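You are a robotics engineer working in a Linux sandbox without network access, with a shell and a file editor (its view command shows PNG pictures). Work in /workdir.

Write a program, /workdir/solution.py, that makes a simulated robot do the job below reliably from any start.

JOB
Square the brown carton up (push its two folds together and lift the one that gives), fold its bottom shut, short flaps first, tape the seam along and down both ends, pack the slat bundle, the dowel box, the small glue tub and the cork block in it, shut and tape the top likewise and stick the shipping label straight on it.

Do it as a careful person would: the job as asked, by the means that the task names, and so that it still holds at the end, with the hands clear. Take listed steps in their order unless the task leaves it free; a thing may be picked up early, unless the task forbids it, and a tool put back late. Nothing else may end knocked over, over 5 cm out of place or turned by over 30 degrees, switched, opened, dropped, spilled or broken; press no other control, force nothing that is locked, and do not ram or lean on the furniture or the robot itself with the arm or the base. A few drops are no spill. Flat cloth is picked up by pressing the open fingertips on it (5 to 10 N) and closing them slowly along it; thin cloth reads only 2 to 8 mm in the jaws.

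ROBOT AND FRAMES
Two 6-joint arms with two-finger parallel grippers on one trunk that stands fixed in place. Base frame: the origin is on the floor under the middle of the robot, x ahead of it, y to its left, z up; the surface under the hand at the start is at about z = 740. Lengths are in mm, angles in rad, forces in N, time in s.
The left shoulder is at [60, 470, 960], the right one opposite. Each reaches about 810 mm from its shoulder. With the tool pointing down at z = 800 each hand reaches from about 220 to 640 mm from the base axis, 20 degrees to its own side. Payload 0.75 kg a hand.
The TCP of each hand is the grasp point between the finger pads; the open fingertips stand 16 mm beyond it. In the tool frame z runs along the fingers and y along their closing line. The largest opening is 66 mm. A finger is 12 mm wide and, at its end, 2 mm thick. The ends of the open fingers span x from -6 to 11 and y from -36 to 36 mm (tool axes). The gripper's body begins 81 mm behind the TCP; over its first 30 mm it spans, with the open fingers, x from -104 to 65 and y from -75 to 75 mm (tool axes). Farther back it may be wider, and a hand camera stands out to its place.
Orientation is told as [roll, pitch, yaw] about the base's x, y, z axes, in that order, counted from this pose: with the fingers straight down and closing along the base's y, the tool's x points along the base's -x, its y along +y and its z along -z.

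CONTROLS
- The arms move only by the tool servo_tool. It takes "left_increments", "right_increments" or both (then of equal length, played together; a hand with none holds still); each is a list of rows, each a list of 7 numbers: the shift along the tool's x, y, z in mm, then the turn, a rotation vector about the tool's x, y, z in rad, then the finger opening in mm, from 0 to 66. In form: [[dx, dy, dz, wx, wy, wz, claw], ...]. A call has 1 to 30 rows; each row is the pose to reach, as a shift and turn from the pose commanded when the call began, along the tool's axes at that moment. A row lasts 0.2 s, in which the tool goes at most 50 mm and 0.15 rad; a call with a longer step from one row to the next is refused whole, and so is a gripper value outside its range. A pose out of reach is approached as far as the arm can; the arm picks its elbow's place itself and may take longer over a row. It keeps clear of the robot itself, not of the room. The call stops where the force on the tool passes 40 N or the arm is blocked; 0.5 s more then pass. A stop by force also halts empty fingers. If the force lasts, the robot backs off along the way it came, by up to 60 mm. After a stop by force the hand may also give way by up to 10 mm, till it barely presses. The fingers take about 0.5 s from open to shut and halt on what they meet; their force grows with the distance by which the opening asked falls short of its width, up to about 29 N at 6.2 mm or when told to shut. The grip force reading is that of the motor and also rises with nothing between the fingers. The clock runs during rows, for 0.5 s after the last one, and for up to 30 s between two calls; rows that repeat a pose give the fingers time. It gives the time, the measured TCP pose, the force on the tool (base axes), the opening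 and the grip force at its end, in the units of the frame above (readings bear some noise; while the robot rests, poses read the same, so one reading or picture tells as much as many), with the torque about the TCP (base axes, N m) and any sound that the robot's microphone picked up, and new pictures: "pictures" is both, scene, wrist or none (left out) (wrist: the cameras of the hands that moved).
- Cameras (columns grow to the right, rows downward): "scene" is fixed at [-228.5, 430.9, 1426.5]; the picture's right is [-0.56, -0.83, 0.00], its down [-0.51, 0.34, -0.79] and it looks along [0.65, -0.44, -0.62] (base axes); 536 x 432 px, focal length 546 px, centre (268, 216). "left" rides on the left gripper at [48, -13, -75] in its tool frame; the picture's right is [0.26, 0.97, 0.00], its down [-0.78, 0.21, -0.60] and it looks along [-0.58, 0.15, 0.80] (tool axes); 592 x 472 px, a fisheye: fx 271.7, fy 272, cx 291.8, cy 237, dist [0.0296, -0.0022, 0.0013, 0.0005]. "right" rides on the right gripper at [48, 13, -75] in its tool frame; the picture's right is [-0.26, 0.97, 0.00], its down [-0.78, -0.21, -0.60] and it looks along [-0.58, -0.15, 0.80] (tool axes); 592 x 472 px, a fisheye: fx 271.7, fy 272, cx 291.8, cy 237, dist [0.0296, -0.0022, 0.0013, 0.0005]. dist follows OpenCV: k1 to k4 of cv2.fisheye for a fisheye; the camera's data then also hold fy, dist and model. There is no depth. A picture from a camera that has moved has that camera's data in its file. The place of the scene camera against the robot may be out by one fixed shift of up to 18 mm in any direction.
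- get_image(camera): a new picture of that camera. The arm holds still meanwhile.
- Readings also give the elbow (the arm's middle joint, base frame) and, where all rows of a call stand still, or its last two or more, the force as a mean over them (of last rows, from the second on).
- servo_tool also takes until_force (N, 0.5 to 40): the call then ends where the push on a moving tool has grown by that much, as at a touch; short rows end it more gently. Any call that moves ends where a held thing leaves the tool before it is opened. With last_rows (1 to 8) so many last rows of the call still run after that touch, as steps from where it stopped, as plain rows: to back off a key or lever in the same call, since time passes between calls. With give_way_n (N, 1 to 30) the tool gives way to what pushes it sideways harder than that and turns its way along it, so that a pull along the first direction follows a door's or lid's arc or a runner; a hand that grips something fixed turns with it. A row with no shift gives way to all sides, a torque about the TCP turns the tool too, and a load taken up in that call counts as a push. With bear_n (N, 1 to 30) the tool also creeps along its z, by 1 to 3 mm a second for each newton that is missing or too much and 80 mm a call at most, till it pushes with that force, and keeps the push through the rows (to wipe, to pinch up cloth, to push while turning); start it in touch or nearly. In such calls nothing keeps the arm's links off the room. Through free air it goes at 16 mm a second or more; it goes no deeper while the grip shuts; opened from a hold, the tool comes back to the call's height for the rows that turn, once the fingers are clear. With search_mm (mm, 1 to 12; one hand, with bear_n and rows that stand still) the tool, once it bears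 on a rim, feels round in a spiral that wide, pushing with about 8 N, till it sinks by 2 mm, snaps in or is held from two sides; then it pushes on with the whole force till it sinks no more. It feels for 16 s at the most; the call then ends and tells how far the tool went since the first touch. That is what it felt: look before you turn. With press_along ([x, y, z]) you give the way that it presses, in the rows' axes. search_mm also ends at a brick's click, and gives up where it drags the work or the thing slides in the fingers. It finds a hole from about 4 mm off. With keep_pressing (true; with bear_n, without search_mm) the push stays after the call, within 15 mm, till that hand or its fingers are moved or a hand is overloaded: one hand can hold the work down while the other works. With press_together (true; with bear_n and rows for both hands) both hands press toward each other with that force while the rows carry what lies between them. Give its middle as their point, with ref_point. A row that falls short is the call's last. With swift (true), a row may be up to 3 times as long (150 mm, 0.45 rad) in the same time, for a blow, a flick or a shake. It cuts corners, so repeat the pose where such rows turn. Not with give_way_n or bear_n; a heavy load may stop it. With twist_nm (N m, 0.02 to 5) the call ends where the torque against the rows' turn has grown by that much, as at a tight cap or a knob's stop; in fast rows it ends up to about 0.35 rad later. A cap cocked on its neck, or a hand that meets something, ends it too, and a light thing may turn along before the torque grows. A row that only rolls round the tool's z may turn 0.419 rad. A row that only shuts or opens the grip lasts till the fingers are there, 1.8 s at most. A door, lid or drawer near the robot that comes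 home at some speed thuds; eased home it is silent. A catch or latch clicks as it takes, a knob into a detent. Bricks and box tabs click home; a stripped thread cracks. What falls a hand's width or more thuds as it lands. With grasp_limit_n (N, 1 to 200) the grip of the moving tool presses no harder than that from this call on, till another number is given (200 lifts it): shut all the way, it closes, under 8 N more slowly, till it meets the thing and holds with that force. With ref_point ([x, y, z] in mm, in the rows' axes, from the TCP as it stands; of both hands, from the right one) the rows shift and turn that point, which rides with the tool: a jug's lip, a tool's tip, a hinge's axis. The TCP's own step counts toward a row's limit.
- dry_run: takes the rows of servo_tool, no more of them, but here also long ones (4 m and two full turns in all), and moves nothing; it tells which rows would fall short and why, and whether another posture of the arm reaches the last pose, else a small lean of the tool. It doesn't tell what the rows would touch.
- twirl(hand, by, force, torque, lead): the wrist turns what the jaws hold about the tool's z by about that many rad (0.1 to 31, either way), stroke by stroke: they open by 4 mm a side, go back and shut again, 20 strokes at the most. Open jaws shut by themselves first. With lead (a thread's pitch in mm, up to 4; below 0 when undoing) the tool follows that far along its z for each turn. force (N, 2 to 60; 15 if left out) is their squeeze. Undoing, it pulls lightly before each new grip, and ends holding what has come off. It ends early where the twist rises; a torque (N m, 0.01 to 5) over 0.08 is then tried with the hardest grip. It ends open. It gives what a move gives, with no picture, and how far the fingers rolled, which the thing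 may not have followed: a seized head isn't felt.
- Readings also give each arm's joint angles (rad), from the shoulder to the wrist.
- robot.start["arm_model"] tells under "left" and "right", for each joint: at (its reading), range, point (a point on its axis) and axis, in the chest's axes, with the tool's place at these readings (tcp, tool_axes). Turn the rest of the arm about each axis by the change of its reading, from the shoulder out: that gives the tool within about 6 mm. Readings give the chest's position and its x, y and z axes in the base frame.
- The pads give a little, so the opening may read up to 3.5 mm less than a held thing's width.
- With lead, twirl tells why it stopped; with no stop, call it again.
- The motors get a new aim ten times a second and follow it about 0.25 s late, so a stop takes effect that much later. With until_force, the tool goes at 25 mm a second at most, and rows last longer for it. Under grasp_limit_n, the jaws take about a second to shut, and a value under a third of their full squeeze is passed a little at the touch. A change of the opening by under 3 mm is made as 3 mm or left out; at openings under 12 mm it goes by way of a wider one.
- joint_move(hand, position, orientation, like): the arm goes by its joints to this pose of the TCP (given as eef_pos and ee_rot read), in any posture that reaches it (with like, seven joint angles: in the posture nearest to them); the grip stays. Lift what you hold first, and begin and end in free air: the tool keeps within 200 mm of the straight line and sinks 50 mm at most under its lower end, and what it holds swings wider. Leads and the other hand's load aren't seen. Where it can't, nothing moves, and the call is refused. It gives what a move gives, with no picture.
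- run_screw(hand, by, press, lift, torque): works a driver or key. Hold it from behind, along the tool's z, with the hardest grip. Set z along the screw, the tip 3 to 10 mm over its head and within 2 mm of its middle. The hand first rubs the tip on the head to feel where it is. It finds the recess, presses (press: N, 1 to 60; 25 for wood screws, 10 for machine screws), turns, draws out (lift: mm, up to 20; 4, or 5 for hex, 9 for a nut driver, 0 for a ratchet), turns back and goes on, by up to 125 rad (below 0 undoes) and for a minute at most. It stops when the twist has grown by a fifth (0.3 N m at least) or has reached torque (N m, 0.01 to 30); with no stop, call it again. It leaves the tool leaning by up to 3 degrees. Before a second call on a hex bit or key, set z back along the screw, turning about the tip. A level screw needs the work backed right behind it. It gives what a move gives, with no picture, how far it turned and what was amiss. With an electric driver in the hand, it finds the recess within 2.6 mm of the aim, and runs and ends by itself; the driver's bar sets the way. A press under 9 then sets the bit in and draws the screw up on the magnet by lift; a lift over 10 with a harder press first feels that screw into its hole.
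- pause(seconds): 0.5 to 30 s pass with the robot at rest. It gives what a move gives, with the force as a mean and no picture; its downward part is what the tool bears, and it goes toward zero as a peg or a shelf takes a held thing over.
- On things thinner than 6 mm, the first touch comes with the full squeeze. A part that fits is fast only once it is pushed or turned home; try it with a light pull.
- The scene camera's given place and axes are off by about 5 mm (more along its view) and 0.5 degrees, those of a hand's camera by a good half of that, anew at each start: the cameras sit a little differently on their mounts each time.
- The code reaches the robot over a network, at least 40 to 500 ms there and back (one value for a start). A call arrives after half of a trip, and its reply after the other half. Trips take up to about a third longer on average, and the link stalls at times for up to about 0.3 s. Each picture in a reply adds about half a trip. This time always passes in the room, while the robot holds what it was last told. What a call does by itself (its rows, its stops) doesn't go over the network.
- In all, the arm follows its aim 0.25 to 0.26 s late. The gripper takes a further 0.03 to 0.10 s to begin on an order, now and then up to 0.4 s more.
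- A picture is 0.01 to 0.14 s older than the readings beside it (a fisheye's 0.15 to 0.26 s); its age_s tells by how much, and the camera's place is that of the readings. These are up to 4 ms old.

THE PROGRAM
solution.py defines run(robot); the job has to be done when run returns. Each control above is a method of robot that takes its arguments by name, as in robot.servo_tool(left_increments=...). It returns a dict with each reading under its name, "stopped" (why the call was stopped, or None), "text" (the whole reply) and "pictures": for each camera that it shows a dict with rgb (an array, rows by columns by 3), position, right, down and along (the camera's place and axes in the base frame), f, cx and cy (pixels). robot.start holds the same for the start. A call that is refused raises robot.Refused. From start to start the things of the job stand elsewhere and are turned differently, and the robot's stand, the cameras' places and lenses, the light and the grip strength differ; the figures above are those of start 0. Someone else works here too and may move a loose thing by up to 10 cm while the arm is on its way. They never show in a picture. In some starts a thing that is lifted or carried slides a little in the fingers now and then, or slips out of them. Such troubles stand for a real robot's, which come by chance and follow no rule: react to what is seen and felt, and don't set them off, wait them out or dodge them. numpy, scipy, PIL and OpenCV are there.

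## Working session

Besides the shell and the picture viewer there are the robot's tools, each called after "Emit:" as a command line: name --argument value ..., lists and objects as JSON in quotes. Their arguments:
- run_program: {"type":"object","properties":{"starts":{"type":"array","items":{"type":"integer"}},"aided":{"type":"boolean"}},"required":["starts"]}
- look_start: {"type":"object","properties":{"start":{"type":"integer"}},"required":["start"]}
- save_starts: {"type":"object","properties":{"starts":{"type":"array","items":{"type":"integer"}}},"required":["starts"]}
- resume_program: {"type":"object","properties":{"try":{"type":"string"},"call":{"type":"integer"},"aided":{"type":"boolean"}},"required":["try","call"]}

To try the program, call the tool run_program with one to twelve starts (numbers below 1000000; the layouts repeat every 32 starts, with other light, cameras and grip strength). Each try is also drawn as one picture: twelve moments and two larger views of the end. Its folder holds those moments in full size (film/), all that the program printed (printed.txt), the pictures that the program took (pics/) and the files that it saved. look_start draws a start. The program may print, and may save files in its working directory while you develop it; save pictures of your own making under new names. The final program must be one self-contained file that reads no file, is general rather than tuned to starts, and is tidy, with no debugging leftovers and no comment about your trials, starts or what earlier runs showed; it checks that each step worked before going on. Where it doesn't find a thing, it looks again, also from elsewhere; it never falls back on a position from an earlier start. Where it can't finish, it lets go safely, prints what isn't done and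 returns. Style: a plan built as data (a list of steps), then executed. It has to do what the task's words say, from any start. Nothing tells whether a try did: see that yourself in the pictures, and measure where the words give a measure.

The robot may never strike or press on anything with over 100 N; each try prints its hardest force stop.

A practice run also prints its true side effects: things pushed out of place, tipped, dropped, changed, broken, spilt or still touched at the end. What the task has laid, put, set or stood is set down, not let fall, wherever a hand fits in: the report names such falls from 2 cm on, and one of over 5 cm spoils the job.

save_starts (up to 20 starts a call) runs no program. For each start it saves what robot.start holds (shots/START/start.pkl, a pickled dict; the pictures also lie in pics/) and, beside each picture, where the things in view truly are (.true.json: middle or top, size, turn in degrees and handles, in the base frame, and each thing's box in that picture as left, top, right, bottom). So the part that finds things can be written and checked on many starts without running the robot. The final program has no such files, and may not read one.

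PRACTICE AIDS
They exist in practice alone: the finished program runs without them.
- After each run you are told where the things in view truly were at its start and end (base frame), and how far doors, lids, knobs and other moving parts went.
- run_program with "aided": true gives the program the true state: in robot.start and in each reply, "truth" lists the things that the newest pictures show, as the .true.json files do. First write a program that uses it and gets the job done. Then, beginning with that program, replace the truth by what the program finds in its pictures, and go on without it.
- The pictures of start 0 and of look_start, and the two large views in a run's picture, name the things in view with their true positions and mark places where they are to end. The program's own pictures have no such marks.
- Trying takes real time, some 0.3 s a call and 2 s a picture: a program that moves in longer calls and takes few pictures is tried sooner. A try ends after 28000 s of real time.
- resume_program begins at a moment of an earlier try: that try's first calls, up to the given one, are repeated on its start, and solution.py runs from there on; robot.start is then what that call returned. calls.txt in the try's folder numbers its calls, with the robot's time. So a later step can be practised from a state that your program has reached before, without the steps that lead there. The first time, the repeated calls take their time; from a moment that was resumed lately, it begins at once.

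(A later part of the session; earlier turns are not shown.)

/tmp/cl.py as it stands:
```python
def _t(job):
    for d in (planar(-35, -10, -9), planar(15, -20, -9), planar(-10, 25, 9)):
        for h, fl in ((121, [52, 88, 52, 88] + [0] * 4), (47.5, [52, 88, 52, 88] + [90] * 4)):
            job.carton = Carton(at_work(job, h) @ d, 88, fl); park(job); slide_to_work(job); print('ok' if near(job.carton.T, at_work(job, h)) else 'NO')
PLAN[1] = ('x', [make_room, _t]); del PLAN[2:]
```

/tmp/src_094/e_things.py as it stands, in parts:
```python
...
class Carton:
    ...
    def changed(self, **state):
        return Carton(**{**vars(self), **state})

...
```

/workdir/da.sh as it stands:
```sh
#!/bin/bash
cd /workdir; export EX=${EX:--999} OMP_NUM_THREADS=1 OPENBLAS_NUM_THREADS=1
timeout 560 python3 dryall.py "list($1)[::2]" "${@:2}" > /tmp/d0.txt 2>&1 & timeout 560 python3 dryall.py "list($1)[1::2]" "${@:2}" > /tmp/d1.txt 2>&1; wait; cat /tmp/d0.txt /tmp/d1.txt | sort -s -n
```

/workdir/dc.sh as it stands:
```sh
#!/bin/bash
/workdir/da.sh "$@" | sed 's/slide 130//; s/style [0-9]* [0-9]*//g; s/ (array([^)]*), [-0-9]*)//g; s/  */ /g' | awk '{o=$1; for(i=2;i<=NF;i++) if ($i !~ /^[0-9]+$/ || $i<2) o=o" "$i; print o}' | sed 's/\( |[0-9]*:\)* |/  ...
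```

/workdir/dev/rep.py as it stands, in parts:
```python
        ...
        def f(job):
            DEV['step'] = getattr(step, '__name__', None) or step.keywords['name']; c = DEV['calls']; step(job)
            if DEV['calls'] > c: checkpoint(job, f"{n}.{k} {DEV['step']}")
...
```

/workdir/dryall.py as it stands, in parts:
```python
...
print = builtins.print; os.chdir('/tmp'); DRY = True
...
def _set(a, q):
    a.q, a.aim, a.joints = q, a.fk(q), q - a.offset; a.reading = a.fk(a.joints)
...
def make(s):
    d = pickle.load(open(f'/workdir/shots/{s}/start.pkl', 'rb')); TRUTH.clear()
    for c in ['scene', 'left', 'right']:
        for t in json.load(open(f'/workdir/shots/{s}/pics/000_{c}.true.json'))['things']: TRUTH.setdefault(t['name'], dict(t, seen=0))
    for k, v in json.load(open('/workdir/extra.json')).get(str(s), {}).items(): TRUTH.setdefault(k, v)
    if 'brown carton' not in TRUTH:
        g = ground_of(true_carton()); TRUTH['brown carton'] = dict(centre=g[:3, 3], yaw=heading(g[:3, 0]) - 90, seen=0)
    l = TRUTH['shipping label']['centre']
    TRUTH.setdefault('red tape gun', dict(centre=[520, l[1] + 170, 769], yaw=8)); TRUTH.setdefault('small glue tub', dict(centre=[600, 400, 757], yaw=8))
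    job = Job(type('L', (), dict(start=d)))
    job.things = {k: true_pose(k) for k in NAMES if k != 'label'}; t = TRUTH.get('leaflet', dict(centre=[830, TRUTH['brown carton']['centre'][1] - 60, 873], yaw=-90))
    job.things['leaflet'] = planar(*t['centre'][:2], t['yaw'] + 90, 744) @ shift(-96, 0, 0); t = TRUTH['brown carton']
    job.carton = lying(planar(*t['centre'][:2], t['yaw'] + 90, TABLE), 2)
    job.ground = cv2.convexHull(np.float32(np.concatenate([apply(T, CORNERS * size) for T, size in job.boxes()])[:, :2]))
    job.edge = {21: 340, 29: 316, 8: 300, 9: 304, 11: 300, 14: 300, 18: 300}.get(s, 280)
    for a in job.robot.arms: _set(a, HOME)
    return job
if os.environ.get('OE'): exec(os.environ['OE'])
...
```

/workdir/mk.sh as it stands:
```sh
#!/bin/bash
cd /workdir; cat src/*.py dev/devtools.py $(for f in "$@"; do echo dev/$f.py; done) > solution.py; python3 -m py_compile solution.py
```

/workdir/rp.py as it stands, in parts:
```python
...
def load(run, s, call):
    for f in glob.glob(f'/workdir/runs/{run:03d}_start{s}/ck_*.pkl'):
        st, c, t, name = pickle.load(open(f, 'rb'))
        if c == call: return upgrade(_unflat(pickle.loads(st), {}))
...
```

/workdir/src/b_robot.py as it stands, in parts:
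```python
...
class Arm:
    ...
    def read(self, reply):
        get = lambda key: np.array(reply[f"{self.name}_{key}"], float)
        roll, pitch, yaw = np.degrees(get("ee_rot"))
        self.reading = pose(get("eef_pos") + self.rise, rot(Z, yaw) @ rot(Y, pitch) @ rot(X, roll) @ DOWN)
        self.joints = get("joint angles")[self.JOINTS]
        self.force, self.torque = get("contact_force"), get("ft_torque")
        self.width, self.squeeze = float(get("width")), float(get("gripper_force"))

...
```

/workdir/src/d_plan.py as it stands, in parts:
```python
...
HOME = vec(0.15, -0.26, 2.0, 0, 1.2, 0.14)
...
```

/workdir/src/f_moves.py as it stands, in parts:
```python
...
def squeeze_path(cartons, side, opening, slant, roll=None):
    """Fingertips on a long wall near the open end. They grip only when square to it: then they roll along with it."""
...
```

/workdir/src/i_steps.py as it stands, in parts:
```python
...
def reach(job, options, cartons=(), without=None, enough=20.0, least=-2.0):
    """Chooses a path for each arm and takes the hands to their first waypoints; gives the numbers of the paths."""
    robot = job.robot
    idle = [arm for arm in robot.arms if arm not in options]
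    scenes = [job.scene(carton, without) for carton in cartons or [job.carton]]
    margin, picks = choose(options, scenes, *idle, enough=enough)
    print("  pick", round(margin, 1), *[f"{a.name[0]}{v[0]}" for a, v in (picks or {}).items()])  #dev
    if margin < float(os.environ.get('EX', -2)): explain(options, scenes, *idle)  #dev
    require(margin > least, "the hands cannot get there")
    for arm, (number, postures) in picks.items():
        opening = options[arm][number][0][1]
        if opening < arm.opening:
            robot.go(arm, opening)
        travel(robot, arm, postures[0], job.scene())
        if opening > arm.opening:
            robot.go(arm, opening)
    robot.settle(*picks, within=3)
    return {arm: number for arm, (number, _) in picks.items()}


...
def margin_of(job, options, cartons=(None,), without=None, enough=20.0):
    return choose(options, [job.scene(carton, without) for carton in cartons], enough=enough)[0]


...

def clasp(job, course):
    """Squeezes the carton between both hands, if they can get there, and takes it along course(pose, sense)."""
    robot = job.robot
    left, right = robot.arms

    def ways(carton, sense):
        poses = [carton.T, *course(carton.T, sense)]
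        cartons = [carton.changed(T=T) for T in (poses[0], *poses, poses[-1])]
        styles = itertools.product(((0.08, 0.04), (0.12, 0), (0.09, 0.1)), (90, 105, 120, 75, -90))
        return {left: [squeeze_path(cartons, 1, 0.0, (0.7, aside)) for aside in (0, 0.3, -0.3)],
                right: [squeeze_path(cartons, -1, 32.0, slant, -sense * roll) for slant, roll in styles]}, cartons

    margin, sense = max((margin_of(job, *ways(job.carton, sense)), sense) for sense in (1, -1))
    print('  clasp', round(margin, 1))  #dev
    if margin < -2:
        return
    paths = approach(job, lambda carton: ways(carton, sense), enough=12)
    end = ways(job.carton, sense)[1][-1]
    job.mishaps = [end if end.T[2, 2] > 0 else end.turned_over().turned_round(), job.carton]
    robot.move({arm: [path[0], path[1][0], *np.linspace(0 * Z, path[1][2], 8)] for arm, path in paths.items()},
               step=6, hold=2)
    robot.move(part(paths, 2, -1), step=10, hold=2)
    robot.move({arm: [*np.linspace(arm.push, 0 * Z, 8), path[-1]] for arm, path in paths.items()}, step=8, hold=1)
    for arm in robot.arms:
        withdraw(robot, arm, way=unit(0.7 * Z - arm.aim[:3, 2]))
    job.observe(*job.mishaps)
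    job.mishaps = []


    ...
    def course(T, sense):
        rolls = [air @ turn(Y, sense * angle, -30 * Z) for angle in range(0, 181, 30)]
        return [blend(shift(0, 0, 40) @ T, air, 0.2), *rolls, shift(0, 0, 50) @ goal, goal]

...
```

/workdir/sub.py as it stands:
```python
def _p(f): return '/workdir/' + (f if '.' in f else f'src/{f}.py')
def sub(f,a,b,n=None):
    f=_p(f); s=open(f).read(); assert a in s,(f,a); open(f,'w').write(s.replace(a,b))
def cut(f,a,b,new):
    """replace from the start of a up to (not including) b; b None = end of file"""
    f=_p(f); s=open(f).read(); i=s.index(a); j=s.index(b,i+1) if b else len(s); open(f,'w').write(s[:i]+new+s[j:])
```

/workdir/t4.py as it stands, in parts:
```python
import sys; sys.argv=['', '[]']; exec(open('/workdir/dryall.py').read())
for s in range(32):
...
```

```bash
cd /workdir && python3 - <<'EOF'
from sub import *
sub('i_steps','''def clasp(job, course):
    """Squeezes the carton between both hands, if they can get there, and takes it along course(pose, sense)."""
''','''def clasp(job, course, senses=(0,)):
    """Squeezes the carton between both hands, if they can get there, and takes it along course(pose, sense).

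    A sense other than 0 is one in which the carton may roll over on its way.
    """
''')
sub('i_steps','''        return {left: [squeeze_path(cartons, 1, 0.0, (0.7, aside)) for aside in (0, 0.3, -0.3)],
                right: [squeeze_path(cartons, -1, 32.0, slant, -sense * roll) for slant, roll in styles]}, cartons

    margin, sense = max((margin_of(job, *ways(job.carton, sense)), sense) for sense in (1, -1))
''','''        options = {arm: [squeeze_path(cartons, arm.side, 0.0, (0.7, aside)) for aside in (0, 0.3, -0.3)]
                   for arm in robot.arms}
        if sense:
            options[robot.right] = [squeeze_path(cartons, -1, 32.0, slant, -sense * roll) for slant, roll in styles]
        return options, cartons

    margin, sense = max((margin_of(job, *ways(job.carton, sense)), sense) for sense in senses)
''')
sub('i_steps','''    robot = job.robot
    left, right = robot.arms

    def ways(carton, sense):
        poses = [carton.T, *course''','''    robot = job.robot

    def ways(carton, sense):
        poses = [carton.T, *course''')
sub('i_steps','        clasp(job, course)\n','        clasp(job, course, (1, -1))\n')
EOF
./mk.sh rep y1; cat > surveys.py <<'EOF'
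"""collects the survey results of earlier dev runs, per start -> surveys.pkl"""
import glob, pickle, os
out = {}
def un(o):
    if not isinstance(o, tuple): return o
    if o[0] == '@dict': return {un(k) if not isinstance(k, tuple) else str(k[1]): un(v) for k, v in o[1]}
    if o[0] == '@seq': return [un(v) for v in o[2]]
    if o[0] == '@obj': return {k: un(v) for k, v in o[3].items() if k in ('things', 'carton', 'ground', 'edge', 'T')}
for d in sorted(glob.glob('/workdir/runs/*_start*')):
    if int(d[14:17]) < 89: continue
    fs = sorted(glob.glob(d + '/ck_*.pkl'), key=lambda f: float(f.split('_')[-2]))
    if not fs: continue
    s, n, t, name = pickle.load(open(fs[0], 'rb'))
    if name.split()[-1] != 'survey': continue
    j = un(pickle.loads(s)); out[int(d.split('start')[1]) % 32] = j
pickle.dump(out, open('/workdir/surveys.pkl', 'wb')); print(sorted(out), [k for k in out if out[k].get('edge') is None])
EOF
python3 surveys.py; python3 - <<'EOF'
s=open('/workdir/dryall.py').read()
s=s.replace("    for a in job.robot.arms: _set(a, HOME)\n","""    v = pickle.load(open('/workdir/surveys.pkl', 'rb')).get(s)
    if v: job.things, job.carton, job.ground, job.edge = dict(v['things']), job.carton.changed(T=v['carton']['T']), v['ground'], v.get('edge') or job.edge
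    for a in job.robot.arms: _set(a, HOME)
""")
open('/workdir/dryall.py','w').write(s)
EOF
OE="del PLAN[2:]; PLAN[1]=('x',[make_room])" ./da.sh 'range(32)' | grep -o "^[0-9]* \|FAIL.*\|spot gun[^)]*)[^)]*)" | tr -d '\n' | sed 's/(array(\[//g; s/\]),//g; s/spot gun//g'; echo; OE="$(cat /tmp/cl.py)" ./da.sh 'range(32)' | sed 's/ *spot[^)]*)[^)]*)//g; s/ *style [0-9]* [0-9]*//g' | awk '{o=$1; for(i=2;i<=NF;i++) if ($i !~ /^[0-9]+$/) o=o" "$i; printf "%s; ", o}' | sed 's/|1://g; s/ ok ok ok ok ok ok/+/g'
```

```text
[0, 1, 2, 3, 4, 5, 6, 7, 8, 9, 10, 11, 12, 13, 14, 15, 16, 17, 18, 19, 20, 21, 22, 23, 24, 25, 26, 27, 28, 29, 30, 31] []
0 1  9.1  505., -290. 30)2  10.0  530., -265. 0)3  9.1  630., -315. 45)4 5  3.6  655., -140. 30)6  4.6  680., -240. 0)7  -1.8  630., -265. -15)8 9  10.0  580., -390. -15)10  5.1  505., -290. 0)11  10.0  605., -340. -15)12 13  10.0  630., -265. 0)14  -3.2  530., -240. 0)15  10.0  530., -290. -15)16  9.7  655., -240. 45)17  10.0  655., -290. 45)18  -4.0  680., -265. -30)19 20  10.0  580., -365. 45)21 22  -4.3  505., -240. 0)23  8.6  505., -265. 0)24  10.0  555., -340. -15)25 26  10.0  405., -365. 30)27  10.0  630., -240. 0)28 29  10.0  555., -290. 0)30  8.2  680., -190. 30)31  10.0  555., -365. 30)
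0 +; 1 +; 2 +; 3 +; 4 +; 5 +; 6 +; 7 +; 8 +; 9 +; 10 +; 11  ok ok NO NO ok ok; 12  ok ok ok NO ok ok; 13 +; 14 +; 15 +; 16 +; 17 +; 18 +; 19 +; 20 +; 21  ok ok NO NO ok ok; 22 +; 23 +; 24 +; 25 +; 26 +; 27 +; 28 +; 29  ok ok NO NO ok ok; 30 +; 31 +; 
```

```bash
cd /workdir; ls; cat /tmp/g28.py; cat da.sh dc.sh
```

```text
__pycache__
bak
cal1.py
cal2.py
cal3.py
cal4.py
cal5.py
cols.py
ct.py
da.sh
dc.sh
design.py
design2.py
design3.py
dev
dry.py
dryall.py
extra.json
f.py
fin.sh
g.py
gd.py
gt.py
id1.py
mk.sh
mont.py
mv.py
o.sh
o2.py
ob.pkl
off.py
ortho.py
out.sh
pe.py
pe2.py
pe3.py
pics
pl.py
plane.py
pt1.py
pt2.py
pt2d.py
pt3.py
pt4.py
pt4d.py
pt4s.py
pt5.py
pt6.py
pv.py
py
rp.py
runs
shots
solution.py
src
start0
sub.py
surveys.pkl
surveys.py
t1.py
t2.py
t3.py
t4.py
tipfit.py
v
def _t(job):
    for nm, G in (('layout', job.things['gun']), ('1020', planar(539, -250, 4, 769))):
        print(nm, G[:2, 3], [round(margin_of(job, {job.robot.right: gun_paths(G)}, [Carton(at_work(job) @ d, 90)], 'gun', 10), 1) for d in (np.eye(4), planar(8, -12, -5), planar(0, -10, 0), planar(0, 0, -8))])
PLAN[1] = ('x', [_t]); del PLAN[2:]
#!/bin/bash
cd /workdir; export EX=${EX:--999} OMP_NUM_THREADS=1 OPENBLAS_NUM_THREADS=1
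timeout 560 python3 dryall.py "list($1)[::2]" "${@:2}" > /tmp/d0.txt 2>&1 & timeout 560 python3 dryall.py "list($1)[1::2]" "${@:2}" > /tmp/d1.txt 2>&1; wait; cat /tmp/d0.txt /tmp/d1.txt | sort -s -n
#!/bin/bash
/workdir/da.sh "$@" | sed 's/slide 130//; s/style [0-9]* [0-9]*//g; s/ (array([^)]*), [-0-9]*)//g; s/  */ /g' | awk '{o=$1; for(i=2;i<=NF;i++) if ($i !~ /^[0-9]+$/ || $i<2) o=o" "$i; print o}' | sed 's/\( |[0-9]*:\)* |/ |/g' | cut -c1-220
```

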